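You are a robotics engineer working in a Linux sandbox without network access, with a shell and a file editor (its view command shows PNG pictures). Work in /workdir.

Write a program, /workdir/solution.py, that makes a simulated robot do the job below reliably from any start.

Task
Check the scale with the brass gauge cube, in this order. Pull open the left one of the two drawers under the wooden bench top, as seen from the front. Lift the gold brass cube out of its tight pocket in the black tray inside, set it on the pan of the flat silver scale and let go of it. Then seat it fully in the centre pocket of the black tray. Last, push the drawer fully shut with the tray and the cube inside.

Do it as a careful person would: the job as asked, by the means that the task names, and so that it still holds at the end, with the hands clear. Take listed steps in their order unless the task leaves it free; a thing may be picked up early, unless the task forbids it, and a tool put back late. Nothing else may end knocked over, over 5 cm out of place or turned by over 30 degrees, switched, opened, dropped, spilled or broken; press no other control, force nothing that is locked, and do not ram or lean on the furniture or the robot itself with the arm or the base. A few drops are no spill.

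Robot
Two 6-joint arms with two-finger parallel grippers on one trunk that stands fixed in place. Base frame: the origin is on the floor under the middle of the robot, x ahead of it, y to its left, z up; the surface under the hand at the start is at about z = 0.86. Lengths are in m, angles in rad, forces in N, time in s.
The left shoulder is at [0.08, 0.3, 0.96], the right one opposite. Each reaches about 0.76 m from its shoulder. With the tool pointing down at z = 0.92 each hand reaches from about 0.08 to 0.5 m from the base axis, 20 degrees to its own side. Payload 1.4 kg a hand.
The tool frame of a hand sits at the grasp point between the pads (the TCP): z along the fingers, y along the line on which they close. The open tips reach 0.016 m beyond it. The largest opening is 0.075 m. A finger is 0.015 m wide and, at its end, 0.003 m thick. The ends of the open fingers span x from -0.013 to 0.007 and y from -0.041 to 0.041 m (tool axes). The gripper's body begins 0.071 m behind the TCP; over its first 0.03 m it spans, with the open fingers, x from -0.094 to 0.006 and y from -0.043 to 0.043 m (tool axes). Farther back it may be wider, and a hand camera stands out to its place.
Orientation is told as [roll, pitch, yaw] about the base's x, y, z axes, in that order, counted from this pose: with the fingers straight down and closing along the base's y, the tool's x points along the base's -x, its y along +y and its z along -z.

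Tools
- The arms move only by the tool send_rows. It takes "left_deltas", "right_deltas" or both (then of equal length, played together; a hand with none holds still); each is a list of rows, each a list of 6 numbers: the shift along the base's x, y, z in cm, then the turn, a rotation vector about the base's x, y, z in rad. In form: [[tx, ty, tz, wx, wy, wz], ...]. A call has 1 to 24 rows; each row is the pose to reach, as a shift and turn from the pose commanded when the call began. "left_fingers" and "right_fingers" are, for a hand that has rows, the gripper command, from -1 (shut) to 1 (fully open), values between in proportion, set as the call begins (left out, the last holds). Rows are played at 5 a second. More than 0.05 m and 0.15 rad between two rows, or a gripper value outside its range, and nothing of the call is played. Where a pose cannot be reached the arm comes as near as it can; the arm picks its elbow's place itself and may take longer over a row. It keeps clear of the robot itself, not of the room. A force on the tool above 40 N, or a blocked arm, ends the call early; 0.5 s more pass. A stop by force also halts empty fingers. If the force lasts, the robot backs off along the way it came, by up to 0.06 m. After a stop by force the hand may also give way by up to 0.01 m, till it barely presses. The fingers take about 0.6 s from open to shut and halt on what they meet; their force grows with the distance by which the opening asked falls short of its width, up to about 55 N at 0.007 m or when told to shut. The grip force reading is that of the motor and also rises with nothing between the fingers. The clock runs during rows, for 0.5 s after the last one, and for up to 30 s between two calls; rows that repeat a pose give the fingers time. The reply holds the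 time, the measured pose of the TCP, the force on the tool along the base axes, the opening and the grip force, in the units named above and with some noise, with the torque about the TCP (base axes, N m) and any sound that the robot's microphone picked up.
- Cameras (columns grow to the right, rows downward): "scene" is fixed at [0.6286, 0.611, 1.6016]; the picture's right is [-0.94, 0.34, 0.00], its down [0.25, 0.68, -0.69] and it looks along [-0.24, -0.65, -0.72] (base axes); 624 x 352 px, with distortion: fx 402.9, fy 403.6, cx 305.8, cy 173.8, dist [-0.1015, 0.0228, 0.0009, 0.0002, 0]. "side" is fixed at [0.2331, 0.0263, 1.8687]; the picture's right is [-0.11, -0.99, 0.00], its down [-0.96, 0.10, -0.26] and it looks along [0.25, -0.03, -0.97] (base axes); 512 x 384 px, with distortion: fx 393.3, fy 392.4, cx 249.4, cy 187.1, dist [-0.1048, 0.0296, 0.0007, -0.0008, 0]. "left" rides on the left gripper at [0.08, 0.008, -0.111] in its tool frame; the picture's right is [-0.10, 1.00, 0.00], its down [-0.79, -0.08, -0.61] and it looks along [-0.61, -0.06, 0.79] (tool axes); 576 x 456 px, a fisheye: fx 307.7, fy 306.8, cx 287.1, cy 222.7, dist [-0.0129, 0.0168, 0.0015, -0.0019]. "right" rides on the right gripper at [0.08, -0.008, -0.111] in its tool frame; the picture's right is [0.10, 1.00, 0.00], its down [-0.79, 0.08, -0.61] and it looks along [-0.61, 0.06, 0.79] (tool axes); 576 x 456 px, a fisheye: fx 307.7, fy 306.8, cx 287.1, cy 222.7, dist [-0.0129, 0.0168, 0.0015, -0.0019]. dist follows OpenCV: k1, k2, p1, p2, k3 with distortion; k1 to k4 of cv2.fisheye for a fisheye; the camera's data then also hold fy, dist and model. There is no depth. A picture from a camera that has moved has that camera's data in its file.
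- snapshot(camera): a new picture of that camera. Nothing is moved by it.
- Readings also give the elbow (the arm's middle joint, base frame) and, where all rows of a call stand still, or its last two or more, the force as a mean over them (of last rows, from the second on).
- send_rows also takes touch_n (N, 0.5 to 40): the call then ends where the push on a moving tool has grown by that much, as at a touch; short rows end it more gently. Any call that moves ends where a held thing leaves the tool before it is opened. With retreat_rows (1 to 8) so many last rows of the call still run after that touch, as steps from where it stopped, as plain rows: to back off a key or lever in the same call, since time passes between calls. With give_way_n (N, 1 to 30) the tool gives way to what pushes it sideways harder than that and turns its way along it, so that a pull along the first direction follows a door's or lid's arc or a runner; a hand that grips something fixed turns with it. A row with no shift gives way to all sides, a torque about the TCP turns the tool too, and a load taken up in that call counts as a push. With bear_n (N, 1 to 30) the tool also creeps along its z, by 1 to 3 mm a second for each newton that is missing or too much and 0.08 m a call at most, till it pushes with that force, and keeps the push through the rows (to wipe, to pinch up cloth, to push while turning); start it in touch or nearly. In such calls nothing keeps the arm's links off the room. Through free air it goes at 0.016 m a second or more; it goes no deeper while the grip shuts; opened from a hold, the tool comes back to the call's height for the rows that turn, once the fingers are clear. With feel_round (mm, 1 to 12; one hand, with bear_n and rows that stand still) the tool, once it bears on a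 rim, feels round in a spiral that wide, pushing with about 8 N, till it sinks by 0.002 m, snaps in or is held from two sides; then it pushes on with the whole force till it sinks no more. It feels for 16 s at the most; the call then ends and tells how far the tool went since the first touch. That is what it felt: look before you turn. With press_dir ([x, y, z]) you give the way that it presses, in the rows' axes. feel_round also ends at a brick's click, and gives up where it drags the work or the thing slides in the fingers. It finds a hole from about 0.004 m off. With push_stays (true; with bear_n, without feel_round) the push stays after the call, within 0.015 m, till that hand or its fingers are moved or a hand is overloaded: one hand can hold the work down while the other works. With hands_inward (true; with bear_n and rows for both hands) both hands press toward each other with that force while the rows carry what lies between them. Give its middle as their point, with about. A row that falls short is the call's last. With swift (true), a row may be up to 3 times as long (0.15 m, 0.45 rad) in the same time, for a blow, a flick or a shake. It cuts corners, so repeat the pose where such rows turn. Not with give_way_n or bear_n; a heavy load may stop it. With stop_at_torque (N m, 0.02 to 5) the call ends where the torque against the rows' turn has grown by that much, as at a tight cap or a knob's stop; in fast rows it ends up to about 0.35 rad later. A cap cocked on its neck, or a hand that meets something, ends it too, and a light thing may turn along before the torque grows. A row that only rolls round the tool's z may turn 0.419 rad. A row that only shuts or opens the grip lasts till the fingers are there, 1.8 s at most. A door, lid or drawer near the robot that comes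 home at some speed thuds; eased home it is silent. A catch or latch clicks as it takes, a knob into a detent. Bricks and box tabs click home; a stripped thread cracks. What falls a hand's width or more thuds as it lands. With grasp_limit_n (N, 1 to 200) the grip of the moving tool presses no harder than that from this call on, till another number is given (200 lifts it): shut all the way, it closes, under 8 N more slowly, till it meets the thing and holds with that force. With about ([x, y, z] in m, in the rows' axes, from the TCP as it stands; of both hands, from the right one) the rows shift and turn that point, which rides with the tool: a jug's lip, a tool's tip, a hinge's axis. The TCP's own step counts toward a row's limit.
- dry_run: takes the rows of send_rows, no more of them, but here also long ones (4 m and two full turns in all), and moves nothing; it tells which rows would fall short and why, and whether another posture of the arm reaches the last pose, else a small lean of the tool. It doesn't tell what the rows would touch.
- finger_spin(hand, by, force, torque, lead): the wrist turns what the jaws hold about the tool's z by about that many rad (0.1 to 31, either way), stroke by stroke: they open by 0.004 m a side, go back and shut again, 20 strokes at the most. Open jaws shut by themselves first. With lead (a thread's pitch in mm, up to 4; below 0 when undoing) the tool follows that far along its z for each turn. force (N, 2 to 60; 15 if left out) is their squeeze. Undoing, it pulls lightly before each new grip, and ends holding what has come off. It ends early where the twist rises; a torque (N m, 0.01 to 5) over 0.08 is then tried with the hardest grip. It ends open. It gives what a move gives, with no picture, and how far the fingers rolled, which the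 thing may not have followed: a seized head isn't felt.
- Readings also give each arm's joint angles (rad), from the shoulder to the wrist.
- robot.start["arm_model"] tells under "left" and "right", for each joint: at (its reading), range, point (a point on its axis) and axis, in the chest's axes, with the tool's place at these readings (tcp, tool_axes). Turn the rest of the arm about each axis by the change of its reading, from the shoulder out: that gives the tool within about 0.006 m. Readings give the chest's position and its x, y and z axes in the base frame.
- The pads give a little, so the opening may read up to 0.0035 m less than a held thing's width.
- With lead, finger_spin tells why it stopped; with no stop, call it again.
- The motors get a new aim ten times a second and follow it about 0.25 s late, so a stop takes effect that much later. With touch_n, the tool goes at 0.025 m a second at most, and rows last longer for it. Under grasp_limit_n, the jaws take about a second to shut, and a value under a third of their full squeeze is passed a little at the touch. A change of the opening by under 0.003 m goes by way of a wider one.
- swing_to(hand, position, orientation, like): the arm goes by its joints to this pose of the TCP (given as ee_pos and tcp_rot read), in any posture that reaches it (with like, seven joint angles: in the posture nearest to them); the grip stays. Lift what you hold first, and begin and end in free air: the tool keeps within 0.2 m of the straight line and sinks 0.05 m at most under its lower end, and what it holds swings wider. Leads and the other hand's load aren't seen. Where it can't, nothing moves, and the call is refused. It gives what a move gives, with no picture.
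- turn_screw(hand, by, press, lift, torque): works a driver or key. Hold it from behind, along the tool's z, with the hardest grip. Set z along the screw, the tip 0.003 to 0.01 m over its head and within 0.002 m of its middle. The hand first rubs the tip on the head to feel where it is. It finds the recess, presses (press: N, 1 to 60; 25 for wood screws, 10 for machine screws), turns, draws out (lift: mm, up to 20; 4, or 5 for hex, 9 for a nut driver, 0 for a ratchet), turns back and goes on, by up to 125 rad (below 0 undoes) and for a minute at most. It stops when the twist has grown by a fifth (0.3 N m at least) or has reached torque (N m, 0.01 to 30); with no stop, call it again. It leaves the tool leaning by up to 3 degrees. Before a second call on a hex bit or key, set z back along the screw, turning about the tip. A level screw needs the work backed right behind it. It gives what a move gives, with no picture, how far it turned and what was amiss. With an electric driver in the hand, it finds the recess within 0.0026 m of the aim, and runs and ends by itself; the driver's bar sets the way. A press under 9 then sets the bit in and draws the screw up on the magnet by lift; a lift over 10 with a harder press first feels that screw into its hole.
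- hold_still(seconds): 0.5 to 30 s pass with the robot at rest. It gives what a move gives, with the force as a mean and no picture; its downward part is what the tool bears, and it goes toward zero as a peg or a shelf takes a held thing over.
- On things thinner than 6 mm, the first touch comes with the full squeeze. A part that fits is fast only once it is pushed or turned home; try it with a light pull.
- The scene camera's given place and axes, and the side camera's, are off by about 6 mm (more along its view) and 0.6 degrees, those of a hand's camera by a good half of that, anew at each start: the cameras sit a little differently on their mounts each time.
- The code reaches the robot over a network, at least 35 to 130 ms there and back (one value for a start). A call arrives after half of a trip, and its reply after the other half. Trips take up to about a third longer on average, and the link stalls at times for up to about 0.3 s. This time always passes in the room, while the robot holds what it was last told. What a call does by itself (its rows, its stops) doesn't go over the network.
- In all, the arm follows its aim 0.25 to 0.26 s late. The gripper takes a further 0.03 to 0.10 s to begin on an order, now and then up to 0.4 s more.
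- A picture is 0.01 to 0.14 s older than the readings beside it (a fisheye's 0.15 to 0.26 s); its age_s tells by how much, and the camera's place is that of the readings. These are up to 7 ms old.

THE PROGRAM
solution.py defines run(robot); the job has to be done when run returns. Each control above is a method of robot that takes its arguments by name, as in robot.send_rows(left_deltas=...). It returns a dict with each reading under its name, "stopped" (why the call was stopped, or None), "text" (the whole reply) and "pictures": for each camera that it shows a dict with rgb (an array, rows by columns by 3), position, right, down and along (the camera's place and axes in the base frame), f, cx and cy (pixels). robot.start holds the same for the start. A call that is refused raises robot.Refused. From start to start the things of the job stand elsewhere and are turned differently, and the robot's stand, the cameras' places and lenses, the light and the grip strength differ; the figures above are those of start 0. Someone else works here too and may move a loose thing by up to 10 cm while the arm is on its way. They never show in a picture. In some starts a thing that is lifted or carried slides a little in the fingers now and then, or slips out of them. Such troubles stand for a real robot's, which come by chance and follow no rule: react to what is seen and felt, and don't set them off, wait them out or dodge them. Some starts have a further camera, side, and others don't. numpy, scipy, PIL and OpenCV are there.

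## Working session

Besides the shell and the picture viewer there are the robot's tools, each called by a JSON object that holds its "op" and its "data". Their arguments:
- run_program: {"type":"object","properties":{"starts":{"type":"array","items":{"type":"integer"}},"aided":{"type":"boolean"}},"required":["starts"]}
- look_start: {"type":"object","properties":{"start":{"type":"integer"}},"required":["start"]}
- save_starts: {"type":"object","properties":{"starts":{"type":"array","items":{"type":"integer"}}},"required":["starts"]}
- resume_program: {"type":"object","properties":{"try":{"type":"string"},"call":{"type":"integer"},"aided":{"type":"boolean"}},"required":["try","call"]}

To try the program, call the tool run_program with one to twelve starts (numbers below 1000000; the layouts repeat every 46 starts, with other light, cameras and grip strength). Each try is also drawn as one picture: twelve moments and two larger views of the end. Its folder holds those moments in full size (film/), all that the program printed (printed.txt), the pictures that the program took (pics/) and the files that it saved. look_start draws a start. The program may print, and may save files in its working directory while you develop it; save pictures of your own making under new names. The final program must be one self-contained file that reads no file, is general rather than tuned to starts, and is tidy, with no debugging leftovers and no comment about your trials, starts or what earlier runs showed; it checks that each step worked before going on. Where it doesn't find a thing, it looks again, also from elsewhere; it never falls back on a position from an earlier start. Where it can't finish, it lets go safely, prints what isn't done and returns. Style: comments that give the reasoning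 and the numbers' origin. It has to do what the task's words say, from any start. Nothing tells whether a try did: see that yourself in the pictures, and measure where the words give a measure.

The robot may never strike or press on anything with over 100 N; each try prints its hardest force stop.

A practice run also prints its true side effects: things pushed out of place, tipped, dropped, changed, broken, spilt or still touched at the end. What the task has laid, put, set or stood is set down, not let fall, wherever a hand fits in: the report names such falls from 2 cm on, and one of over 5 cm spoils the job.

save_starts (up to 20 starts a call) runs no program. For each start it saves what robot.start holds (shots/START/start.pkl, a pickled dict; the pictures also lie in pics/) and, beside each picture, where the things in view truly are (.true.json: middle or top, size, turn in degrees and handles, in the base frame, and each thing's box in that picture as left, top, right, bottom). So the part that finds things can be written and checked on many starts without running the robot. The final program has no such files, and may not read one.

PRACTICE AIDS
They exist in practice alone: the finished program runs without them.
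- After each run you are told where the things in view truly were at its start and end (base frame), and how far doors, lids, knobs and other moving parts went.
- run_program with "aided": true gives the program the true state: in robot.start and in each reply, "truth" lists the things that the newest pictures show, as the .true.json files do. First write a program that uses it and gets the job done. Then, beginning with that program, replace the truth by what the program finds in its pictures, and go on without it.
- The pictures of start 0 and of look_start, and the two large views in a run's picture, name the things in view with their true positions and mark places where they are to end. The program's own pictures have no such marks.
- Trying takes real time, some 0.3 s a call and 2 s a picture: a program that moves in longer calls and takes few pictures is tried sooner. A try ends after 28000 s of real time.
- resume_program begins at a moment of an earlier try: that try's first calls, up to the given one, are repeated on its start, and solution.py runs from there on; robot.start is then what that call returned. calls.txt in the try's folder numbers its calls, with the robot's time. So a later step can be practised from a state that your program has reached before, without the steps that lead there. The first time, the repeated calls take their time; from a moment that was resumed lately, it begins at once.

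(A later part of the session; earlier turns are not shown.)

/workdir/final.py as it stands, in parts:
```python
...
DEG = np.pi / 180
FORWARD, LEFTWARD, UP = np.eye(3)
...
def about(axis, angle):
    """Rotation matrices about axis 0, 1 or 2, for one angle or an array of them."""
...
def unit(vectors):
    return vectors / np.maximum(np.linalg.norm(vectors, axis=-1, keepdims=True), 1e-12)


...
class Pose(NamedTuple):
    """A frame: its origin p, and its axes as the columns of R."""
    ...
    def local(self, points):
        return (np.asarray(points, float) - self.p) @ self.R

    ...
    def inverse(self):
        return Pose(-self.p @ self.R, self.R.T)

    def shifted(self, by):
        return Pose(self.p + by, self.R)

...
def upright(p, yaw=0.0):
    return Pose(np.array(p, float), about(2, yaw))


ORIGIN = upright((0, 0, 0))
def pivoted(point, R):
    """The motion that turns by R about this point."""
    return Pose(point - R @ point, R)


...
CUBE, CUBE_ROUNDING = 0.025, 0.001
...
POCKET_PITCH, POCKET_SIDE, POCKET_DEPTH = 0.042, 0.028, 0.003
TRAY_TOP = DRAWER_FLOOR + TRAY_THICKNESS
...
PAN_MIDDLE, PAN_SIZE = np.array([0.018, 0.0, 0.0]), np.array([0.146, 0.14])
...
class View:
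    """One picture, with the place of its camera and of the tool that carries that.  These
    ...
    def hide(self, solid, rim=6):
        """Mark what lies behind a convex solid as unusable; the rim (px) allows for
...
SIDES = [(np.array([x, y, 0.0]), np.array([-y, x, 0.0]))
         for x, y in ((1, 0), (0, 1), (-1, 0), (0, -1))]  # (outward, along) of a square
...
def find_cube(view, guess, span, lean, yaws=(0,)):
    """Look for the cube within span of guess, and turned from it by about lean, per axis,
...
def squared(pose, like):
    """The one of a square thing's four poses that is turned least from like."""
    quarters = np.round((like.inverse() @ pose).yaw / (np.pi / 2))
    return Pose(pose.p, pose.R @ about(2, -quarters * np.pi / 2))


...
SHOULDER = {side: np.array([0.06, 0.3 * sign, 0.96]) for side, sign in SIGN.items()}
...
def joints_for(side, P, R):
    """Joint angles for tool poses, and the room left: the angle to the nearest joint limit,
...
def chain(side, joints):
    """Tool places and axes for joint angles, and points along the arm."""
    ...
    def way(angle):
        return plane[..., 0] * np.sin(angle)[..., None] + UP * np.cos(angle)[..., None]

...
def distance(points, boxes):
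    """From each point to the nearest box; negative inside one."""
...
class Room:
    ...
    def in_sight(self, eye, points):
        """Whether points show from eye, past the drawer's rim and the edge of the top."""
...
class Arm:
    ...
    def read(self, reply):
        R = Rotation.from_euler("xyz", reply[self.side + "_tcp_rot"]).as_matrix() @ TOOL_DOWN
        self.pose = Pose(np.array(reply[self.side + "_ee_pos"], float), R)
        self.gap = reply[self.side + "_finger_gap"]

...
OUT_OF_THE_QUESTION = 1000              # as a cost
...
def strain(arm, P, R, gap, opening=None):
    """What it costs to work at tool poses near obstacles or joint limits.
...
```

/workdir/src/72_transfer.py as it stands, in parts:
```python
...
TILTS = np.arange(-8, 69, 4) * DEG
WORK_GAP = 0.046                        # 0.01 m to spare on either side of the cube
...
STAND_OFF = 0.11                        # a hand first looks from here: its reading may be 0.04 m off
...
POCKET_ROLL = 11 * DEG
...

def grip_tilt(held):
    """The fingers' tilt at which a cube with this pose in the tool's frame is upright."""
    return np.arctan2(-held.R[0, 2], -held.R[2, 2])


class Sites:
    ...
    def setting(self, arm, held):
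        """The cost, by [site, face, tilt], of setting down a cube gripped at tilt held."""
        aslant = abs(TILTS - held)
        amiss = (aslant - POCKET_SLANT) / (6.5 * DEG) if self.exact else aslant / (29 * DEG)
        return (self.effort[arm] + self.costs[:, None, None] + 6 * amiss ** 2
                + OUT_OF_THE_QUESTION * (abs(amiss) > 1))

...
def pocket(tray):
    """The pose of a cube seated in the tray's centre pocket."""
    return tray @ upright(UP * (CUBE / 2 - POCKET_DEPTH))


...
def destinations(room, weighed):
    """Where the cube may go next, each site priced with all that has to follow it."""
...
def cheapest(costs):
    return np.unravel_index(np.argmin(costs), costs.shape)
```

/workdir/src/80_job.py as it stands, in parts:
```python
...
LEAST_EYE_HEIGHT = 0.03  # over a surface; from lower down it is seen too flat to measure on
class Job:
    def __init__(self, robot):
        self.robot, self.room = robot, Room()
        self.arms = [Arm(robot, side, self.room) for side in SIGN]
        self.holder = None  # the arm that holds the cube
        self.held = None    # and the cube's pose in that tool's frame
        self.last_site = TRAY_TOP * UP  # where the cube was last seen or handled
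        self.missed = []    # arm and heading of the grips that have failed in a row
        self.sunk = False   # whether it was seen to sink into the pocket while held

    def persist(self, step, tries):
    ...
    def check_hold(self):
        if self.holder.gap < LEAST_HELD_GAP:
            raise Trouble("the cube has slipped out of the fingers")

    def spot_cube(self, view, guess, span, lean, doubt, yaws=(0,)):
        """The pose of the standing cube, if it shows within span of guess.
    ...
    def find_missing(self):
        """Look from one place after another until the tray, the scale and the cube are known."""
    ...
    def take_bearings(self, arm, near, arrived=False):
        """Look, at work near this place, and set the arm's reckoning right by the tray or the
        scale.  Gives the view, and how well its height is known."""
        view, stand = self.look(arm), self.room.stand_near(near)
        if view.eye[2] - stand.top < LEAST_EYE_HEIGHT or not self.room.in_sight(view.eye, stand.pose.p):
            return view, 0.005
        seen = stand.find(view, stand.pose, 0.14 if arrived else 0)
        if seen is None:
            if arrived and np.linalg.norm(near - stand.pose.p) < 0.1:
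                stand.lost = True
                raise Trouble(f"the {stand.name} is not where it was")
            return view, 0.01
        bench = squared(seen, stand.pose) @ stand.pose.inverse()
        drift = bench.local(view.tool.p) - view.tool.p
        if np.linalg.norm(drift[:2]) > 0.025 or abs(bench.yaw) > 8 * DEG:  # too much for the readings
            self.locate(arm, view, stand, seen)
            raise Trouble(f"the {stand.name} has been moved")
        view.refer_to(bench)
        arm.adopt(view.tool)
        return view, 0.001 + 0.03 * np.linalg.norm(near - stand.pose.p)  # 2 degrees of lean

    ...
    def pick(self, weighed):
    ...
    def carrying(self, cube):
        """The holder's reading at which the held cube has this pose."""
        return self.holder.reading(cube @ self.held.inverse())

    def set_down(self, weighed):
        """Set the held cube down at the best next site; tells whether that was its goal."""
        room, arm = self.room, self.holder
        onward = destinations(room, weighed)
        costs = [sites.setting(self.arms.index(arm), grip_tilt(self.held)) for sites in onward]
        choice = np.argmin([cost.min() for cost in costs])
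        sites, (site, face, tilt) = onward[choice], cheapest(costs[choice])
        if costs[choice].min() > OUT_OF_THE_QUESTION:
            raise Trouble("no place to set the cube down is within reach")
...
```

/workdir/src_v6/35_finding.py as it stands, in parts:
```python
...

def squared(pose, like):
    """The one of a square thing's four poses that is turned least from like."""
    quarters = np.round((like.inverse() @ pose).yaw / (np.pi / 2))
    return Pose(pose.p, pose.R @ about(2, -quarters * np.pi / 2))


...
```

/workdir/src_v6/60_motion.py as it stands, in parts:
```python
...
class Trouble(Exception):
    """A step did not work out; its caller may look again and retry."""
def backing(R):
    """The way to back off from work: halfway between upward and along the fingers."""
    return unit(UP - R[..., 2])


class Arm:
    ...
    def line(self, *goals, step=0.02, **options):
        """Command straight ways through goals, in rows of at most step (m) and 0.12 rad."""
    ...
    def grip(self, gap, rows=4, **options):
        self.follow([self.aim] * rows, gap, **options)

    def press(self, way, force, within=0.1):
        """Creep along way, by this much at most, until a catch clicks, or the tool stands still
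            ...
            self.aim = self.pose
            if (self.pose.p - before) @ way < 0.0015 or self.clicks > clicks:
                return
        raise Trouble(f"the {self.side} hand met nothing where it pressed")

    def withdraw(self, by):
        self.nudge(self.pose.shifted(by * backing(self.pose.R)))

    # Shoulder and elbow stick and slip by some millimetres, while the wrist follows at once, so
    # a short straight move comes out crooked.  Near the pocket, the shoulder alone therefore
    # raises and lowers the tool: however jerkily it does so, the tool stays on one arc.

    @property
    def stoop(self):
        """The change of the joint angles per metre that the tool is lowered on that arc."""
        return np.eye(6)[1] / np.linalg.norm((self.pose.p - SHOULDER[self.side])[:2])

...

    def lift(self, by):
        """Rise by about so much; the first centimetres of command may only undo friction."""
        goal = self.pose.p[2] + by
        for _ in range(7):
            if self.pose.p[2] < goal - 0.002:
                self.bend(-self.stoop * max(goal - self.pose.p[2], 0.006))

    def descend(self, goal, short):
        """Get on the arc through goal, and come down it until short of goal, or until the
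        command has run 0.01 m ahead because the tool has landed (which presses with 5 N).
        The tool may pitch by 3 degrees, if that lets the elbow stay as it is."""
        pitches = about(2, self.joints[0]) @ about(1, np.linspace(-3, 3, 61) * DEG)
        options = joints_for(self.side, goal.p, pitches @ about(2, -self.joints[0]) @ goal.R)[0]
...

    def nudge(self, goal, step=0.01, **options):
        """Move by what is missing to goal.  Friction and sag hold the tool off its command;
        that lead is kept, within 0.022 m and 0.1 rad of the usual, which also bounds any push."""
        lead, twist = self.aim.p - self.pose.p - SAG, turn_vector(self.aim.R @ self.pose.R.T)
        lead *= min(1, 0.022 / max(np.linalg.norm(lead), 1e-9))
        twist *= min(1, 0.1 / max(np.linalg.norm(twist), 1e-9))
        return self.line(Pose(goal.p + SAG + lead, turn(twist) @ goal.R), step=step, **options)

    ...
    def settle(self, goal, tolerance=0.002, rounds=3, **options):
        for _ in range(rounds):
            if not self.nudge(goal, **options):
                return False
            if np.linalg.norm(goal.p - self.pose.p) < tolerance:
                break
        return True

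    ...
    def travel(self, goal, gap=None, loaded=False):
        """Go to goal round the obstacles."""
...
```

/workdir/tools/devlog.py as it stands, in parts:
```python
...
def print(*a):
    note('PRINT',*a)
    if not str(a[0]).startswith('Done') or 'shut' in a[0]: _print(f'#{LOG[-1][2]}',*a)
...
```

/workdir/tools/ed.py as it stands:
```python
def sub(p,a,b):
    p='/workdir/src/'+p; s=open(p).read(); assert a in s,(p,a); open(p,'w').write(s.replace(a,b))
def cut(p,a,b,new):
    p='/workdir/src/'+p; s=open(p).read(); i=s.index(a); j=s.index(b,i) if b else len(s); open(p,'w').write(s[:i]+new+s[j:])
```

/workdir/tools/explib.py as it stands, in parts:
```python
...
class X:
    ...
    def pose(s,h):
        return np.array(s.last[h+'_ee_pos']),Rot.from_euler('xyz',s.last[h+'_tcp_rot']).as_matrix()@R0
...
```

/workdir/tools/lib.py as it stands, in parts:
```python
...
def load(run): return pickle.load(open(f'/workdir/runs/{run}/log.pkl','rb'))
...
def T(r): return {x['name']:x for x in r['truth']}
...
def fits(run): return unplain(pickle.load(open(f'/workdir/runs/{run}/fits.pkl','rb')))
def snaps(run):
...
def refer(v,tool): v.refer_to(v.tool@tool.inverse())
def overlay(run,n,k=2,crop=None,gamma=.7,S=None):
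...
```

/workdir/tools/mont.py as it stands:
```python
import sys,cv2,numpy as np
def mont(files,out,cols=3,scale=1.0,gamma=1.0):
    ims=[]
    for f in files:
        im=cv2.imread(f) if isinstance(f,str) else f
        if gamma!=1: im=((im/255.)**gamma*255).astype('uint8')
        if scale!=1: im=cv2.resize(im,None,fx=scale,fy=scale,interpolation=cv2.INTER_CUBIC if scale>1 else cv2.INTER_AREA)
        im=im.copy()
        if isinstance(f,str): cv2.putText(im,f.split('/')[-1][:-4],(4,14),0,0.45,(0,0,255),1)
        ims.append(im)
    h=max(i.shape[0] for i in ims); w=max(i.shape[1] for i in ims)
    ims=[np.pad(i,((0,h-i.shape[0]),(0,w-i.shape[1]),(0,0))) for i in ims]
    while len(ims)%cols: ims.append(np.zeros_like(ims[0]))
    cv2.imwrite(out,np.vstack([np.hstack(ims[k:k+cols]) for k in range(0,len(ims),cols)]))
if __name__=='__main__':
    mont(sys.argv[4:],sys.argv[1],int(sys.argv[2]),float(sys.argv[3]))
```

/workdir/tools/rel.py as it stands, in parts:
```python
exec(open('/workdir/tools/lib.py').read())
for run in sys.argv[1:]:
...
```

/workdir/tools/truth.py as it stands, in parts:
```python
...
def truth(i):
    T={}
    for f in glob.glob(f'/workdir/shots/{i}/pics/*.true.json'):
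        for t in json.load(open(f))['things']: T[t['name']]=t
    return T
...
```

View /tmp/ov.png

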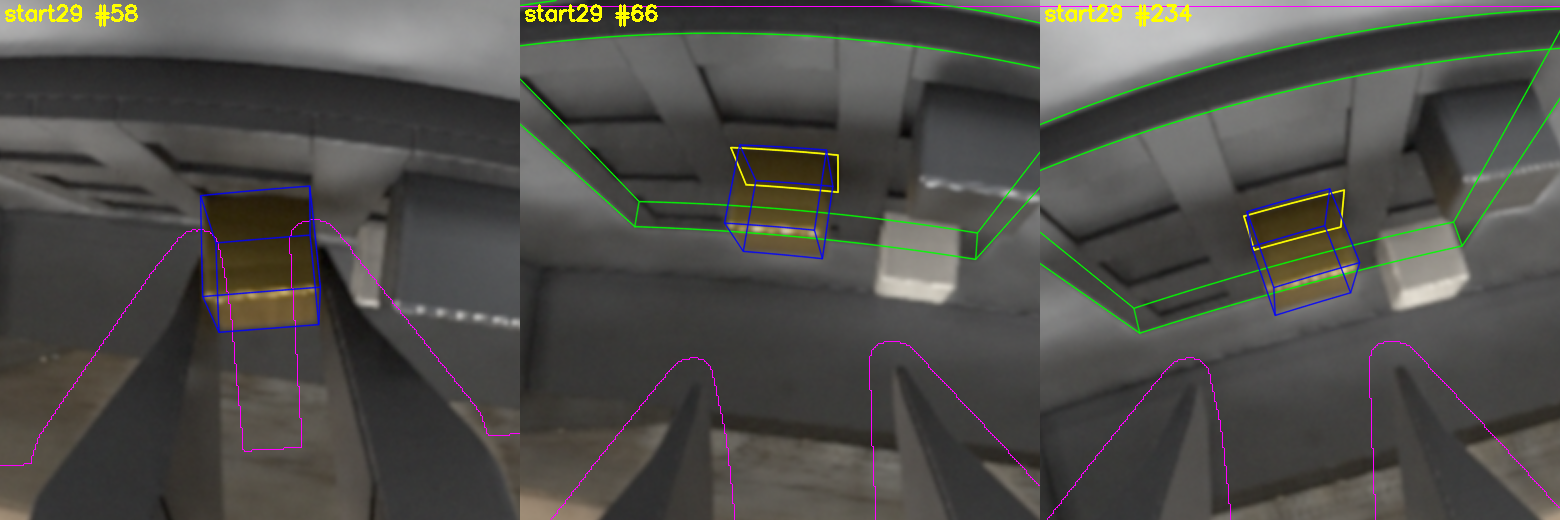

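```bash
cd /workdir && cat > tools/seatset.py <<'E'
# builds /tmp/seats.pkl: pictures taken right after a release at the pocket
exec(open('/workdir/tools/lib.py').read())
import os
out=[]
for run in sorted(os.listdir('runs')):
    if run<'016': continue
    try: S=snaps(run); F=fits(run); L=load(run)
    except Exception as e: continue
    if F and len(F[0])!=6: continue
    known={}; truth={}
    for x in L: known.update(T(x[-1])); truth[x[2]]=dict(known)
    for n,name,a,r,t0,t1 in F:
        if name!='find_cube' or a[1]!=0.025 or np.ndim(a[2]): continue
        fl=[f for f in F if f[0]==n and f[1]=='find_tray' and f[3] is not None]
        t=truth[n]
        if not fl or 'brass cube' not in T(S[n][2]): continue
        f=fl[-1]; seen=squared(t1@f[5].inverse()@f[3],a[0]); c=t['brass cube']; q=t['black sample tray middle centre pocket']
        Q=upright(np.r_[q['top'][:2],TRAY_TOP],(q['yaw']+90)*DEG); rel=pocket(Q).local(c['centre'])
        tool=pocket(seen).inverse()@t1
        k=np.round((upright((0,0,0),0).inverse()@seen).yaw/(np.pi/2)); rel=about(2,-k*np.pi/2)@rel
        r_=S[n][2]; sd=list(r_['pictures'])[0]
        out.append((run,n,r_['pictures'][sd],S[n][1]().tool,(tool.p,tool.R),rel,c.get('tilt')))
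        out[-1]=out[-1][:3]+((out[-1][3].p,out[-1][3].R),)+out[-1][4:]
pickle.dump(out,open('/tmp/seats.pkl','wb')); print(len(out))
E
python3 tools/seatset.py
cat > /tmp/t5.py <<'E'
exec(open('/workdir/tools/lib.py').read())
D=pickle.load(open('/tmp/seats.pkl','rb'))
def masked(v,rim):
    v.free=v.whole
    for out,along in SIDES:
        if v.eye@out>POCKET_SIDE/2:
            v.hide(np.array([out*(POCKET_SIDE/2+o)+along*a+UP*(POCKET_DEPTH-CUBE/2) for o in (0,.02) for a in (-.02,.02)]),rim)
for run,n,pic,t0,t1,rel,tilt in D:
    s=f'{run[:3]}_{run[9:]} {n} '
    for mode in (0,1):
        v=View(pic,Pose(*t0),0.046); refer(v,Pose(*t1))
        if mode: masked(v,2)
        else: s+=f'el {np.arcsin(unit(v.eye)[2])/DEG:.0f} TRUE {(rel*1000).round(1)} t{tilt}'
        c=find_cube(v,ORIGIN,0.025,6*DEG)
        s+=' | '+('None' if c is None else f'{(c.p*1000).round(1)} {(c.R[:2,2]/DEG).round(1)}')
    print(s.replace('  ',' ').replace('[ ','['))
E
python3 /tmp/t5.py
```

```text
51
017_7 28 el 59 TRUE [-8. -1.1 1.5] t10 | [-7.8 -1.2 2.6] [7.8 0. ] | [-4.6 -3. -2.1] [4.8 4. ]
017_7 61 el 33 TRUE [5. -1.  1.5] t9 | [4.5 -0.3 2.6] [-9.4 1.4] | [7.6 -1.6 1. ] [-9.6 3.3]
017_7 96 el 60 TRUE [-25.  8.  2.5] t0 | [-23.9  7.7  2.2] [0.3 -1.4] | [-28.7  7.6 10.3] [1.4 -4.8]
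017_7 133 el 43 TRUE [3. -0.1 1.5] t8 | [3.7 0.2 1.1] [-7.4 -0.8] | [8.  1.9 -2.9] [-7.8 -4.4]
022_0 188 el 28 TRUE [1.4 -0. -0.5] t0 | [1.6 0.1 -0.2] [-1.4 0.5] | [0.8 0.1 0.1] [-1.1 0.6]
022_0 190 el 34 TRUE [1.4 -0. -0.5] t0 | [0.5 -0.1 0.5] [-1.6 0.4] | [0.5 -0.  0.4] [-1.4 -0.2]
022_0 277 el 49 TRUE [1.4 -1.4 -0.5] t0 | [1. -1. -0.1] [1.1 0.5] | [0.9 -1.1 -0.1] [1.1 0.9]
022_0 279 el 54 TRUE [1.4 -1.4 -0.5] t0 | [-2.9 -1.8 5.7] [1. 2.4] | [6.5 -1.4 -3.8] [-6.8 5.4]
022_0 377 el 60 TRUE [0.  0. -0.5] t0 | [0. -0.5 -0.9] [4.5 2.1] | [-0.7 -0.6 0. ] [4.9 1.3]
022_0 379 el 64 TRUE [0.  0. -0.5] t0 | [-4.4 -1.2 10.5] [2. -0.5] | [-2.5 -1.2 8.1] [-0.7 1.3]
022_0 423 el 50 TRUE [2.1 -0.7 1.5] t7 | [1.9 -1.7 1. ] [-3. 4.] | [-1.9 -2.  8.1] [-6.8 0.4]
022_0 425 el 56 TRUE [2.1 -0.7 1.5] t7 | [-4.2 -2.3 12. ] [-6.3 1.2] | [-4. -2.3 7. ] [1.8 2.7]
023_0 241 el 70 TRUE [-0.7 0.7 -0.5] t0 | [-1.1 1.6 0.7] [0.4 -0.7] | [-0.  2. -0.9] [-1.8 -2.5]
023_10 232 el 43 TRUE [-1. -1. -0.5] t0 | [0.7 -1.1 -0.9] [-0.8 0.9] | [1. -1.2 -1.3] [-0.8 0.9]
023_18 141 el 60 TRUE [0.7 -0.7 1.5] t7 | [0.2 0.4 1.8] [-7.2 0.6] | [1.2 0.2 1. ] [-9.  1.3]
023_18 187 el 67 TRUE [0.  1.4 -0.5] t0 | [0.6 1.4 -0.8] [-1.2 -0.2] | [0.9 1.4 -1. ] [-2. -0.5]
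023_2 129 el 19 TRUE [2.1 -0.7 1.5] t8 | [3. -0.8 1.5] [-9.8 1.6] | [2.8 -0.6 1.3] [-9.7 -0.5]
023_2 286 el 17 TRUE [0. -1.4 1.5] t7 | [2.9 -1.3 0.9] [-9.  1.4] | [1. -1.4 1.1] [-8.7 0. ]
023_2 352 el 11 TRUE [3.6 -0.5 1.5] t8 | [4.8 -1.  2. ] [-10.4  1.9] | [3. -0.6 1.9] [-9.4 -0.8]
023_2 400 el 13 TRUE [5.6 0.3 1.5] t9 | [6.6 -0.3 2. ] [-11.2  0.3] | [3.7 -0.5 2. ] [-10.4  0.8]
023_2 479 el 14 TRUE [-0.7 -0.8 -0.5] t0 | [4.2 -0.8 -0.3] [2.9 3. ] | [1.4 -0.5 -1.6] [9.4 -0.9]
023_2 578 el 14 TRUE [0.8 -0.7 -0.5] t0 | [7.7 0.2 -3.5] [13.9 1.3] | [-1.3 -0. -1.6] [9.5 -0.1]
023_2 640 el 14 TRUE [1.3 -6.3 2.5] t9 | [3.1 -7.6 0.8] [8.1 9.6] | [6.3 -7.1 -0.4] [6.4 7.8]
023_2 743 el 58 TRUE [-0.8 0.7 -0.5] t0 | [-1.4 0.7 1. ] [-1.3 -0.7] | [-1.8 0.5 1.6] [-1. -0.2]
023_3 184 el 68 TRUE [-1.  1. -0.5] t0 | [-0.8 1.2 -0.9] [-0.9 -0.3] | [-0.5 1.2 -1. ] [-2.1 -0.3]
023_4 140 el 58 TRUE [0.  0. -0.5] t0 | [-0.7 0.4 1.4] [-2.1 0. ] | [-0.1 0.4 0.8] [-3.3 -0.1]
024_10 143 el 57 TRUE [-1. -0. -0.5] t0 | [-1.4 -0.6 0.9] [-2.9 0.5] | [-1.7 -0.5 0.8] [-2.  0.4]
024_14 143 el 59 TRUE [0.7 -0.7 -0.5] t0 | [-0.4 -0.5 1. ] [-1.5 0.4] | [-0.7 -0.4 1.3] [-1.3 0.3]
024_15 382 el 20 TRUE [0.6 0.8 -0.5] t0 | [3.5 0.6 -0.4] [-2.2 0.7] | [-0.3 0.8 0.4] [-1.8 -0.1]
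024_15 465 el 18 TRUE [1.4 0.1 -0.5] t0 | [4.3 -0.2 -0.4] [-2.4 1. ] | [0.7 0. 0. ] [-2. -0.2]
024_15 541 el 19 TRUE [2.9 -1.2 1.5] t8 | [3.7 -1.9 1.7] [-9.9 3. ] | [1.2 -1.4 2.1] [-9.4 0.3]
024_15 599 el 19 TRUE [6.3 1.3 1.5] t9 | [5.4 1.3 2.2] [-11.2 -0.1] | [3.6 1.4 2.6] [-10.7 -0.5]
024_15 780 el 27 TRUE [-1.4 -0.1 -0.5] t0 | [2.2 -0.8 -1. ] [-3.6 0.9] | [-2.9 -0.7 0.7] [-2.  1.2]
024_2 225 el 61 TRUE [-0.7 0.7 -0.5] t0 | [-1.7 0.6 1.2] [-0.6 -1.4] | [-1.5 0.6 0.7] [-0.9 -1. ]
024_20 153 el 57 TRUE [-0.7 0.7 -0.5] t0 | [-1.5 0.3 1.4] [-0.8 -0.3] | [-2.3 0.3 2.3] [-0.4 0.1]
025_23 150 el 65 TRUE [-0. -1.4 -0.5] t0 | [-0.3 -1.9 -0.4] [-2. -0.3] | [-0.2 -1.9 -0.6] [-2.3 -0.5]
025_29 221 el 17 TRUE [-0. -1.4 1.5] t7 | [3.6 -1.3 0.7] [-10.  2.5] | [0.4 -1.6 1.3] [-9.1 0.8]
025_29 288 el 18 TRUE [1.4 1.4 1.5] t7 | [2.3 0.8 1.5] [-10.1  0.2] | [-0.3 0.8 1.9] [-9.3 -0.2]
025_29 411 el 20 TRUE [0.7 -0.7 -0.5] t0 | [4.8 -0.8 -1.1] [-2.9 0.3] | [-1.4 -0.9 0.3] [-1.8 0.3]
025_29 493 el 17 TRUE [-0.7 0.7 -0.5] t0 | [9.9 1.7 -2.2] [-3.8 3.7] | [-2.5 1.3 0.3] [-2.5 0.5]
025_29 551 el 18 TRUE [-1.4 -1.4 -0.5] t0 | [7. -0.6 -1.9] [-3.6 3. ] | [1.8 -1. -0.9] [-2.8 0.3]
025_29 616 el 19 TRUE [-0.7 0.7 -0.5] t0 | [7.  0.2 -1.6] [-4.3 4.5] | [-3.3 0.3 0.7] [-2.1 1. ]
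025_29 715 el 18 TRUE [0.7 -0.7 1.5] t7 | [3.5 -1.2 1. ] [-9.5 2.5] | [1. -1.4 1.4] [-9.4 0.9]
025_29 952 el 16 TRUE [2.9 -1.4 1.5] t8 | [2.1 -1.6 1.8] [-10.1  2.5] | [-1.2 -1.6 2.1] [-9.3 2.2]
025_29 1085 el 15 TRUE [4.9 0.8 1.5] t8 | [5.5 0.5 1.8] [-11.8  1.1] | [2.4 0.4 2.1] [-10.8  0.2]
025_29 1226 el 17 TRUE [2.8 -1.4 1.5] t8 | [3. -1.5 1.9] [-10.6  0.8] | [1.4 -1.5 2.1] [-10.  0.9]
025_29 1322 el 19 TRUE [2.1 2.1 1.5] t8 | [2.8 1.1 1.3] [-9.8 3.2] | [-0.7 1.3 2.1] [-9.1 1.1]
025_29 1388 el 16 TRUE [5.7 1.4 1.5] t9 | [5.2 0.8 1.8] [-11.4  0.4] | [5.4 0.8 3.2] [0.3 0.2]
026_29 66 el 19 TRUE [-0.7 0.7 -0.5] t0 | [10.8 -1.8 -3.3] [-3.2 -1.3] | [9.1 -1.9 -2.8] [-3.6 1.4]
026_29 149 el 19 TRUE [-0.7 0.7 -0.5] t0 | [12.3 -1.9 -3.5] [-3.9 -1.3] | [10.2 -2.1 -3.1] [-3.8 2.4]
026_29 234 el 19 TRUE [-0.7 -0.7 -0.5] t0 | [8.1 -0.7 -2.2] [-3.4 3. ] | [-3.1 -1.4 0.6] [-2.2 0.9]
```

```bash
cd /workdir && sed -n '/^#47 /,/^#66 /p;/^#221 /,/^#230 /p' runs/026_start29/log.txt | cut -c1-150
```

```text
#47 t=254.9 l settle<steer<set_down n=3 d=[ 14.  -17.3 -19.5] p=[0.5095, -0.1689, 0.7707] F=[-10.8, 9.3, 1.2] gap=0.0245/35.2  
#48 t=255.8 l settle<steer<set_down n=1 d=[-1.8  0.6 -3.5] p=[0.5084, -0.1689, 0.7676] F=[-9.6, 9.1, 2.4] gap=0.0245/35.2  
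#49 snap left take_bearings<steer<set_down TRUE cube rel [ 3.5 -0.7 43. ] yaw 0.0 tilt 19
   bearings drift [-1.4 -0.9  0.4] lean [ 0.   2.1 -1.8]  held [ 4.5 -0.8 42.9] yaw 2.0 lean [-18.2  10.1]
#50 t=257.9 l settle<steer<set_down n=2 d=[ -3.2  -0.2 -15. ] p=[0.5064, -0.1675, 0.7523] F=[-2.6, 1.8, 0.4] gap=0.0245/35.4  
#51 t=259.7 l press<set_down<_run n=6 d=[0. 0. 0.] p=[0.5068, -0.17, 0.7427] F=[-5.2, 4.7, 1.7] gap=0.0245/34.6  
#52 t=261.5 l press<set_down<_run n=6 d=[0. 0. 0.] p=[0.5113, -0.1749, 0.742] F=[-4.3, 5.1, 3.7] gap=0.0245/35.0  
#53 snap left take_bearings<tuck_in<set_down TRUE cube rel [10.6 -2.1 18. ] yaw 0.0 tilt 20
   bearings drift [0. 0. 0.] lean [ 0.   2.1 -1.8] LOW held [11.  -3.5 17.2] yaw 1.4 lean [-18.9  10.5]
   missing [19.  10.7]
#54 t=263.6 l tuck_in<set_down<_run n=4 d=[ 0.  11.3  0. ] p=[0.5145, -0.1731, 0.7422] F=[4.3, -5.7, 0.2] gap=0.0245/35.0  
   missing [19.5  7.5]
#55 t=264.9 l tuck_in<set_down<_run n=4 d=[-0.3 11.   0. ] p=[0.5115, -0.1639, 0.7422] F=[5.8, -6.7, -2.0] gap=0.0245/34.7  
   missing [10.8  3.2]
#56 t=266.1 l tuck_in<set_down<_run n=3 d=[-3.4  7.9  0. ] p=[0.5089, -0.1569, 0.7419] F=[3.8, -5.8, -1.9] gap=0.0245/35.2  
   missing [4. 0.]
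#57 t=267.1 l tuck_in<set_down<_run n=2 d=[-2.8  2.9  0. ] p=[0.5064, -0.1536, 0.7415] F=[-0.3, -1.6, 0.6] gap=0.0245/35.2  
   missing [-0.1 -0.5]
#58 snap left take_bearings<tuck_in<set_down TRUE cube rel [-4.9  3.5 18. ] yaw -2.0 tilt 23
   bearings drift [0. 0. 0.] lean [ 0.   2.1 -1.8] LOW held [-7.2  7.9 17.4] yaw 0.4 lean [-20.9  11.3]
#59 t=269.7 l grip<set_down<_run n=6 d=[0. 0. 0.] p=[0.5056, -0.1531, 0.7408] F=[2.6, -3.8, 0.0] gap=0.0456/0.1  
#60 t=270.8 l bend<lift<set_down n=3 d=[ 2.5 -2.2  9.6] p=[0.5054, -0.1511, 0.7421] F=[4.2, -4.6, -2.5] gap=0.0456/0.0  
#61 t=271.8 l bend<lift<set_down n=2 d=[ 2.1 -1.8  8.4] p=[0.5049, -0.1481, 0.7437] F=[3.1, -3.9, -3.0] gap=0.0456/0.2  
#62 t=272.8 l bend<lift<set_down n=2 d=[ 1.7 -1.5  6.9] p=[0.5041, -0.1467, 0.7451] F=[2.6, -3.8, -3.1] gap=0.0456/0.0  
#63 t=273.7 l bend<lift<set_down n=2 d=[ 1.4 -1.2  5.9] p=[0.5059, -0.1464, 0.7482] F=[1.8, -1.8, -2.4] gap=0.0456/0.1  
#64 t=274.7 l bend<lift<set_down n=2 d=[ 1.3 -1.2  5.9] p=[0.5083, -0.1486, 0.7584] F=[4.2, -4.5, -3.5] gap=0.0456/0.1  
#65 t=276.1 l withdraw<set_down<_run n=4 d=[-7.5 11.4 26.7] p=[0.5024, -0.1398, 0.7879] F=[5.2, -5.0, -3.1] gap=0.0456/0.1  
#66 snap left take_bearings<set_down<_run TRUE cube rel [-0.7  0.7 12. ] yaw 0.0 tilt 0
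#221 t=512.6 l press<set_down<_run n=6 d=[0. 0. 0.] p=[0.5102, -0.161, 0.7452] F=[-8.1, 9.4, 4.2] gap=0.0243/34.9  
#222 t=514.3 l press<set_down<_run n=6 d=[0. 0. 0.] p=[0.5142, -0.1656, 0.7451] F=[-5.2, 6.0, 4.4] gap=0.0243/35.0  
#223 snap left take_bearings<tuck_in<set_down TRUE cube rel [ 9.9  4.2 17. ] yaw 0.0 tilt 16
   bearings drift [-0.1 -0.8 -0.7] lean [ 0.3  2.  -1. ]  held [10.3  4.7 17.2] yaw -1.6 lean [-16.1 -10.3]
   missing [17.5 11.9]
#224 t=516.7 l tuck_in<set_down<_run n=4 d=[-11.3   0.    0. ] p=[0.5128, -0.1686, 0.745] F=[6.2, -5.6, 1.7] gap=0.0243/34.7  
   missing [18.3  7.9]
#225 t=518.1 l tuck_in<set_down<_run n=4 d=[-11.2   0.1   0. ] p=[0.5057, -0.1676, 0.7455] F=[7.1, -6.1, -0.5] gap=0.0243/34.4  
   missing [12.5  3.6]
#226 t=519.2 l tuck_in<set_down<_run n=3 d=[-8.2  3.1  0. ] p=[0.497, -0.1654, 0.7452] F=[4.8, -3.2, 0.3] gap=0.0243/34.6  
   missing [ 4.8 -1. ]
#227 t=520.2 l tuck_in<set_down<_run n=2 d=[-3.4  3.4  0. ] p=[0.4938, -0.1631, 0.7451] F=[4.7, -3.8, -1.3] gap=0.0243/34.4  
   missing [ 0.9 -1.7]
#228 snap left take_bearings<tuck_in<set_down TRUE cube rel [-4.9 -3.5 17. ] yaw 1.0 tilt 19
   bearings drift [-3.1 -3.  -0.1] lean [ 0.2  2.2 -2. ]  held [-3.8 -3.7 18.1] yaw -0.0 lean [-18.9 -11.6]
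#229 t=523.4 l grip<set_down<_run n=6 d=[0. 0. 0.] p=[0.4853, -0.158, 0.736] F=[2.8, -2.0, -0.1] gap=0.0465/0.1  
#230 t=524.6 l bend<lift<set_down n=3 d=[ 2.1 -2.6  9.6] p=[0.4838, -0.1575, 0.7365] F=[0.6, -1.2, -1.5] gap=0.0465/0.1  
```

```bash
cd /workdir && cat > /tmp/e.py <<'E'
exec(open('/workdir/tools/ed.py').read())
cut('60_motion.py','    # Shoulder and elbow stick and slip','    def nudge(self','''    def lift(self, by):
        """Rise by about so much.  The first centimetres of command may only undo the joints'
        friction, and a straight move would come out crooked, so the shoulder alone does it."""
        goal, lever = self.pose.p[2] + by, np.linalg.norm((self.pose.p - SHOULDER[self.side])[:2])
        for _ in range(7):
            if self.pose.p[2] < goal - 0.002:
                joints = joints_for(self.side, *self.aim)[0]
                joints[1] -= max(goal - self.pose.p[2], 0.006) / lever
                if not self.line(Pose(*chain(self.side, joints)[:2]), step=0.005):
                    raise Trouble(f"the {self.side} hand was stopped as it rose")

''')
sub('72_transfer.py','''def grip_tilt(held):''','''def tipped(cube, slant, side=0):
    """A standing cube's pose, tipped back by slant on one lower edge or, if it is also
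    rolled to its left (side 1) or right (-1), on one corner."""
    corner = CUBE / 2 * np.array([-np.sign(slant), side, -1])
    return cube @ pivoted(corner, about(0, -side * POCKET_ROLL) @ about(1, -slant))


def grip_tilt(held):''')
sub('80_job.py','''        self.sunk = False   # whether it was seen to sink into the pocket while held
''','')
cut('80_job.py','    def set_down(self',None,'''    def land(self, cube):
        """Bring the held cube to this pose by eye, looking from ever nearer, until it bears."""
        arm, back = self.holder, backing((cube @ self.held.inverse()).R)
        arm.travel(self.carrying(cube.shifted(STAND_OFF * back)), loaded=True)
        for count, offset in enumerate((0.05 * back, 0.025 * UP, 0.01 * UP)):
            self.take_bearings(arm, cube.p, count == 0)
            if not arm.settle(self.carrying(cube.shifted(offset)), 0.003 if count else 0.006):
                raise Trouble("the hand was stopped on its way with the cube")
        arm.press(-UP, 4)

    def release(self, back):
        """Let go, back off by so much, and look from there."""
        self.check_hold()
        arm, self.holder = self.holder, None
        self.last_site = (arm.tool @ self.held).p
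        arm.grip(WORK_GAP, 6)
        arm.lift(0.01)  # the fingertips may have sunk onto the surface, and must not drag it
        arm.withdraw(back)
        return self.take_bearings(arm, self.last_site)

    def seat(self, place, slant):
        """Put the held cube into the pocket; tells whether it is then seen to sit there.
        Its play, 0.0015 m, is less than the arm can be steered to.  So one corner of the cube
        goes in first, and slides into a corner of the pocket; let go there, it rocks flat."""
        arm = self.holder
        side = min((1, -1), key=lambda side: strain(
            arm, *(part[None] for part in tipped(place, slant, side) @ self.held.inverse()), WORK_GAP))
        home, signs = tipped(place, slant, side), np.array([-np.sign(slant), side, 0])
        self.land(home.shifted(-0.0065 * place.R @ signs))  # 0.008 m from either wall
        # The slide aims 0.005 m too far, for the errors of sight; the loose tray gives way.
        goal = self.carrying(home.shifted(0.005 * place.R @ signs)).p
        ways = arm.bench.R @ place.R * signs
        for _ in range(6):
            missing = np.clip((goal - arm.pose.p) @ ways, 0, 0.008)
            if missing.max() < 0.001 or not arm.line(arm.aim.shifted(ways @ missing), step=0.003):
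                break
        # A lean shows best from near by, but not from too low down.
        view, doubt = self.release(0.02 + 0.04 * abs(grip_tilt(self.held) + slant))
        self.room.cube = None
        seated = doubt < 0.005 and is_seated(view, place)
        arm.withdraw(0.06)
        return seated

    def on_pan(self):
        cube = self.room.scale.pose.local(self.room.cube.p)
        return np.all(abs(cube - PAN_MIDDLE)[:2] < PAN_SIZE / 2 - CUBE / 2) and cube[2] > 0

    def set_down(self, weighed):
        """Set the held cube down at the best next site; tells whether it is at its goal."""
        room, arm = self.room, self.holder
        onward = destinations(room, weighed)
        costs = [sites.setting(self.arms.index(arm), grip_tilt(self.held)) for sites in onward]
        choice = np.argmin([cost.min() for cost in costs])
        sites, (site, face, tilt) = onward[choice], cheapest(costs[choice])
        if costs[choice].min() > OUT_OF_THE_QUESTION:
            raise Trouble("no place to set the cube down is within reach")
        place = upright(sites.cubes[site].p, sites.headings[site, face])
        slant = TILTS[tilt] - grip_tilt(self.held)
        if sites.exact:
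            return self.seat(place, slant)
        self.land(tipped(place, slant))
        view, doubt = self.release(0.09)
        room.cube = self.spot_cube(view, place, 0.025, (DEG, DEG, 4 * DEG), doubt)
        self.find_missing()
        return not weighed and self.on_pan()

    def move_cube(self, weighed):
        """Take the cube one leg on, to the pan or, once it is weighed, to the centre pocket.
        Tells whether it is seen to stand there, with the hand clear."""
        self.find_missing()
        if self.holder is None:
            self.pick(weighed)
        return self.set_down(weighed)
''')
sub('35_finding.py','''def squared(pose, like):''','''def is_seated(view, place):
    """Whether the cube sits flat in the pocket, where its pose would be place.  With one edge
    on the rim it would lean by at least 7 degrees, and its middle would be 0.0015 m higher."""
    cube = find_cube(view, place, 0.025, 6 * DEG)
    if cube is None or cube.R[2, 2] < np.cos(5.5 * DEG):
        return False
    # The rim hides the cube's foot and so falsifies its range, but not the line of sight to it.
    sight = cube.p + np.linspace(-0.014, 0.008, 45)[:, None] * unit(cube.p - view.eye)
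    play = (POCKET_SIDE - CUBE) / 2
    return distance(place.local(sight), [((-play, -play, 0), (play, play, 0))]).min() < 0.0009


def squared(pose, like):''')
E
python3 /tmp/e.py; sh build.sh
cat > /tmp/t5.py <<'E'
exec(open('/workdir/tools/lib.py').read())
D=pickle.load(open('/tmp/seats.pkl','rb')); n_=[0,0]
for run,n,pic,t0,t1,rel,tilt in D:
    v=View(pic,Pose(*t0),0.046); refer(v,Pose(*t1)); ok=is_seated(v,ORIGIN); true=rel[2]<0.0005; n_[int(true)]+=1
    if ok!=true:
        c=find_cube(v,ORIGIN,0.025,6*DEG)
        print(run,n,f'el {np.arcsin(unit(v.eye)[2])/DEG:.0f} range {np.linalg.norm(v.eye):.2f} TRUE {(rel*1000).round(1)} t{tilt} said {ok}',c and f'{(c.p*1000).round(1)} {(c.R[:2,2]/DEG).round(1)}')
print(n_)
E
python3 /tmp/t5.py
```

```text
022_start0 379 el 64 range 0.22 TRUE [ 0.   0.  -0.5] t0 said False [-4.4 -1.2 10.5] [ 2.  -0.5]
023_start2 578 el 14 range 0.17 TRUE [ 0.8 -0.7 -0.5] t0 said False [ 7.7  0.2 -3.5] [13.9  1.3]
025_start29 616 el 19 range 0.18 TRUE [-0.7  0.7 -0.5] t0 said False [ 7.   0.2 -1.6] [-4.3  4.5]
[22, 29]
```

```bash
cd /workdir && for s in 16 19; do python3 tools/st.py 025_start$s 85 120 | tail -4 | cut -c1-170; done; python3 - <<'E'
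exec(open('tools/lib.py').read())
ims=[]
for run in ('025_start16','025_start19'):
    S=snaps(run); n=sorted(S)[-2]; ims.append(overlay(run,n,1,None,S=S))
cv2.imwrite('/tmp/ov.png',np.hstack(ims))
E
```

```text
99 steer [-46 137 55] y2.0 t14 |  [-54.5 134.6 53.4] y6.5 [1.1 -16.6]
102 steer [-39 114 35] y-3.0 t14 |  [-48.6 124.3 38.9] y-0.6 [0.5 -17.4] G453
110 set_d [-35 97 4] y1.0 t0 |  spot None
112 surve [-35 97 4] y1.0 t0 spot [-34.9 96.9 4.4] y-0.3 [0 0.2]
92 steer [48 174 51] y36.0 t12 |  [29.6 194.2 64.7] y38.7 [6.1 -11.1]
94 steer [69 140 19] y34.0 t13 |  [54.3 160.8 26.4] y38.3 [8.9 -8.7] G456
103 set_d [76 136 4] y34.0 t0 |  spot None
105 surve [76 136 4] y34.0 t0 spot [77 138.2 4.5] y32.0 [-0.4 0.1]
```

View /tmp/ov.png

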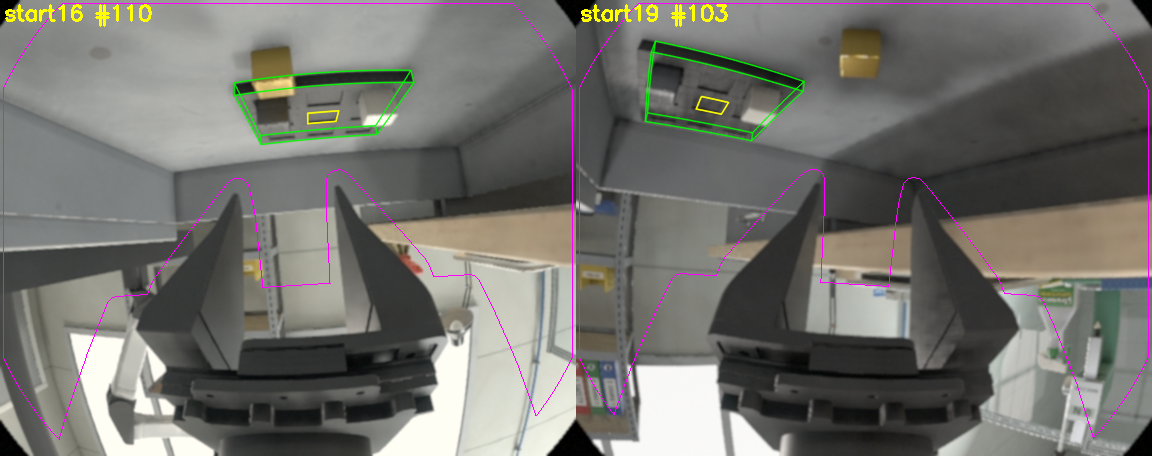

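```bash
cd /workdir && sed -n '/^#86 /,/^#104 /p' runs/025_start19/log.txt | grep -v "bend<" | cut -c1-170; python3 - <<'E'
exec(open('tools/lib.py').read())
ims=[]
for run,ns in (('025_start19',(89,92,94)),):
    S=snaps(run)
    for n in ns:
        if n in S: ims.append(overlay(run,n,1,None,S=S)[:300])
cv2.imwrite('/tmp/ov.png',np.hstack(ims))
E
```

```text
#86 t=149.1 r withdraw<pick n=5 d=[-20.7  -5.9  39.5] p=[0.7013, -0.2036, 0.9912] F=[15.3, 1.7, 0.7] gap=0.0242/35.9  
#87 snap right pick TRUE cube rel [-60.  -2.  85.] yaw 15.0 tilt 0
   in hand [10.9  2.7 12.9] tilt 55.6 change [ 0.5  3.  -3. ] [ 0.  -0.3  0. ] 
#88 t=156.8 r travel<set_down n=17 d=[-230.5  145.6 -152.8] p=[0.4704, -0.0609, 0.8492] F=[2.8, 1.7, -1.8] gap=0.0242/35.6  
#89 snap right take_bearings<set_down TRUE cube rel [  9. 184. 114.] yaw 39.0 tilt 11
   bearings drift [19.8  0.2 -5.4] lean [ 2.8 -0.8 -4.4]  held [-314.9  142.8  -46.8] yaw 41.2 lean [ 8.2 -6.1]
#90 t=161.7 r settle<set_down n=8 d=[ 39.1 -15.6 -63.1] p=[0.5064, -0.074, 0.7948] F=[-4.3, -2.7, -0.6] gap=0.0242/35.1  
#91 t=162.5 r settle<set_down n=1 d=[ 3.2 -1.8 -8.7] p=[0.5115, -0.074, 0.7868] F=[-6.2, -5.6, -0.4] gap=0.0242/35.4  
#92 snap right take_bearings<steer<set_down TRUE cube rel [ 48. 174.  51.] yaw 36.0 tilt 12
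   bearings drift [ 15.4 -18.7 -11.2] lean [ 1.2 -0.1 -6.2]  held [ 29.6 194.2  64.7] yaw 38.7 lean [  6.1 -11.1]
#93 t=165.6 r settle<steer<set_down n=6 d=[ 25.2 -35.5 -32.8] p=[0.5337, -0.1085, 0.7537] F=[-6.3, -3.8, -0.1] gap=0.0242/35.5  
#94 snap right take_bearings<steer<set_down TRUE cube rel [ 69. 140.  19.] yaw 34.0 tilt 13
   bearings drift [-4.  -3.5  4.9] lean [ 1.8 -1.1 -7.3]  held [ 54.3 160.8  26.4] yaw 38.3 lean [ 8.9 -8.7]
#95 t=167.7 r settle<steer<set_down n=2 d=[-1.7 -3.8 -9.3] p=[0.5336, -0.1112, 0.7428] F=[5.0, 4.3, -1.9] gap=0.0242/35.7  
#96 t=169.7 r press<set_down n=6 d=[0. 0. 0.] p=[0.5381, -0.1103, 0.7409] F=[-3.1, -2.8, 3.9] gap=0.0242/35.5  
#97 t=171.6 r press<set_down n=6 d=[0. 0. 0.] p=[0.5396, -0.1114, 0.7403] F=[-5.5, -2.8, 5.3] gap=0.0242/35.1  
#98 t=174.1 r grip<set_down n=6 d=[0. 0. 0.] p=[0.5394, -0.1108, 0.7412] F=[2.6, 2.4, -0.6] gap=0.0456/0.0  
#102 t=180.6 r withdraw<set_down n=9 d=[-20.9  26.8  83.3] p=[0.5276, -0.0834, 0.8349] F=[-0.7, -0.9, -2.5] gap=0.0456/0.1  
#103 snap right take_bearings<set_down TRUE cube rel [ 76. 136.   4.] yaw 34.0 tilt 0
   bearings drift [ 0.2  7.1 -5.7] lean [ 1.2 -0.5 -5.6]  
   spot None
#104 t=184.3 r travel<survey<find_missing n=10 d=[-49.7 -15.1  52.2] p=[0.4801, -0.0944, 0.8917] F=[4.6, 2.6, -1.2] gap=0.0752/0.0  
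```

View /tmp/ov.png

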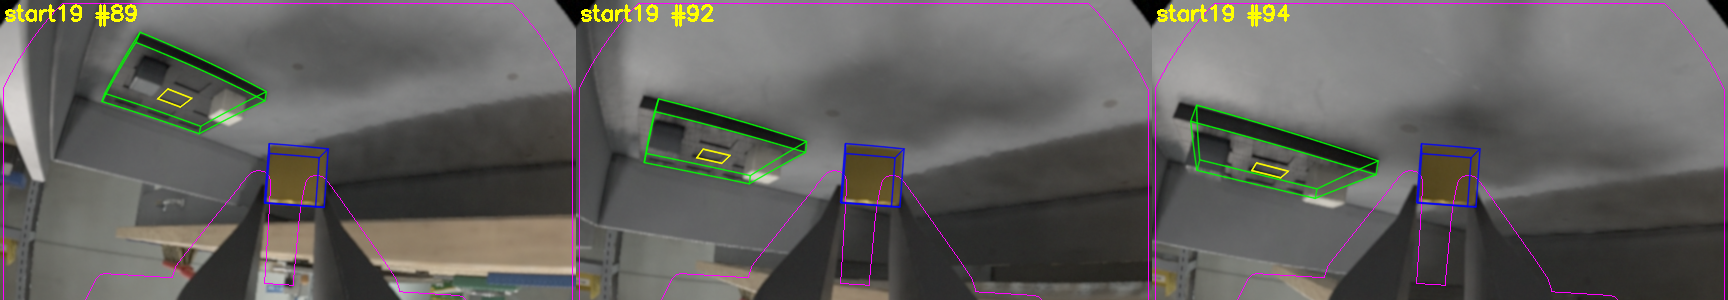

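```bash
cd /workdir && cat > /tmp/e.py <<'E'
exec(open('/workdir/tools/ed.py').read())
cut('80_job.py','        if view.eye[2] - stand.top < LEAST_EYE_HEIGHT or','        bench = squared(seen','''        away = np.linalg.norm(near - stand.pose.p)
        # Once the hand is low beside it, the tray is seen too flat and small to improve on that.
        if (view.eye[2] - stand.top < LEAST_EYE_HEIGHT or (away > 0.1 and not arrived)
                or not self.room.in_sight(view.eye, stand.pose.p)):
            return view, 0.005
        seen = stand.find(view, stand.pose, 0.14 if arrived else 0)
        if seen is None:
            if arrived and away < 0.1:
                stand.lost = True
                raise Trouble(f"the {stand.name} is not where it was")
            return view, 0.01
''')
sub('80_job.py','0.001 + 0.03 * np.linalg.norm(near - stand.pose.p)','0.001 + 0.03 * away')
sub('80_job.py','self.spot_cube(view, place, 0.025, (DEG','self.spot_cube(view, place, 0.04, (DEG')
E
python3 /tmp/e.py; sh build.sh
```

```text
(no output)
```

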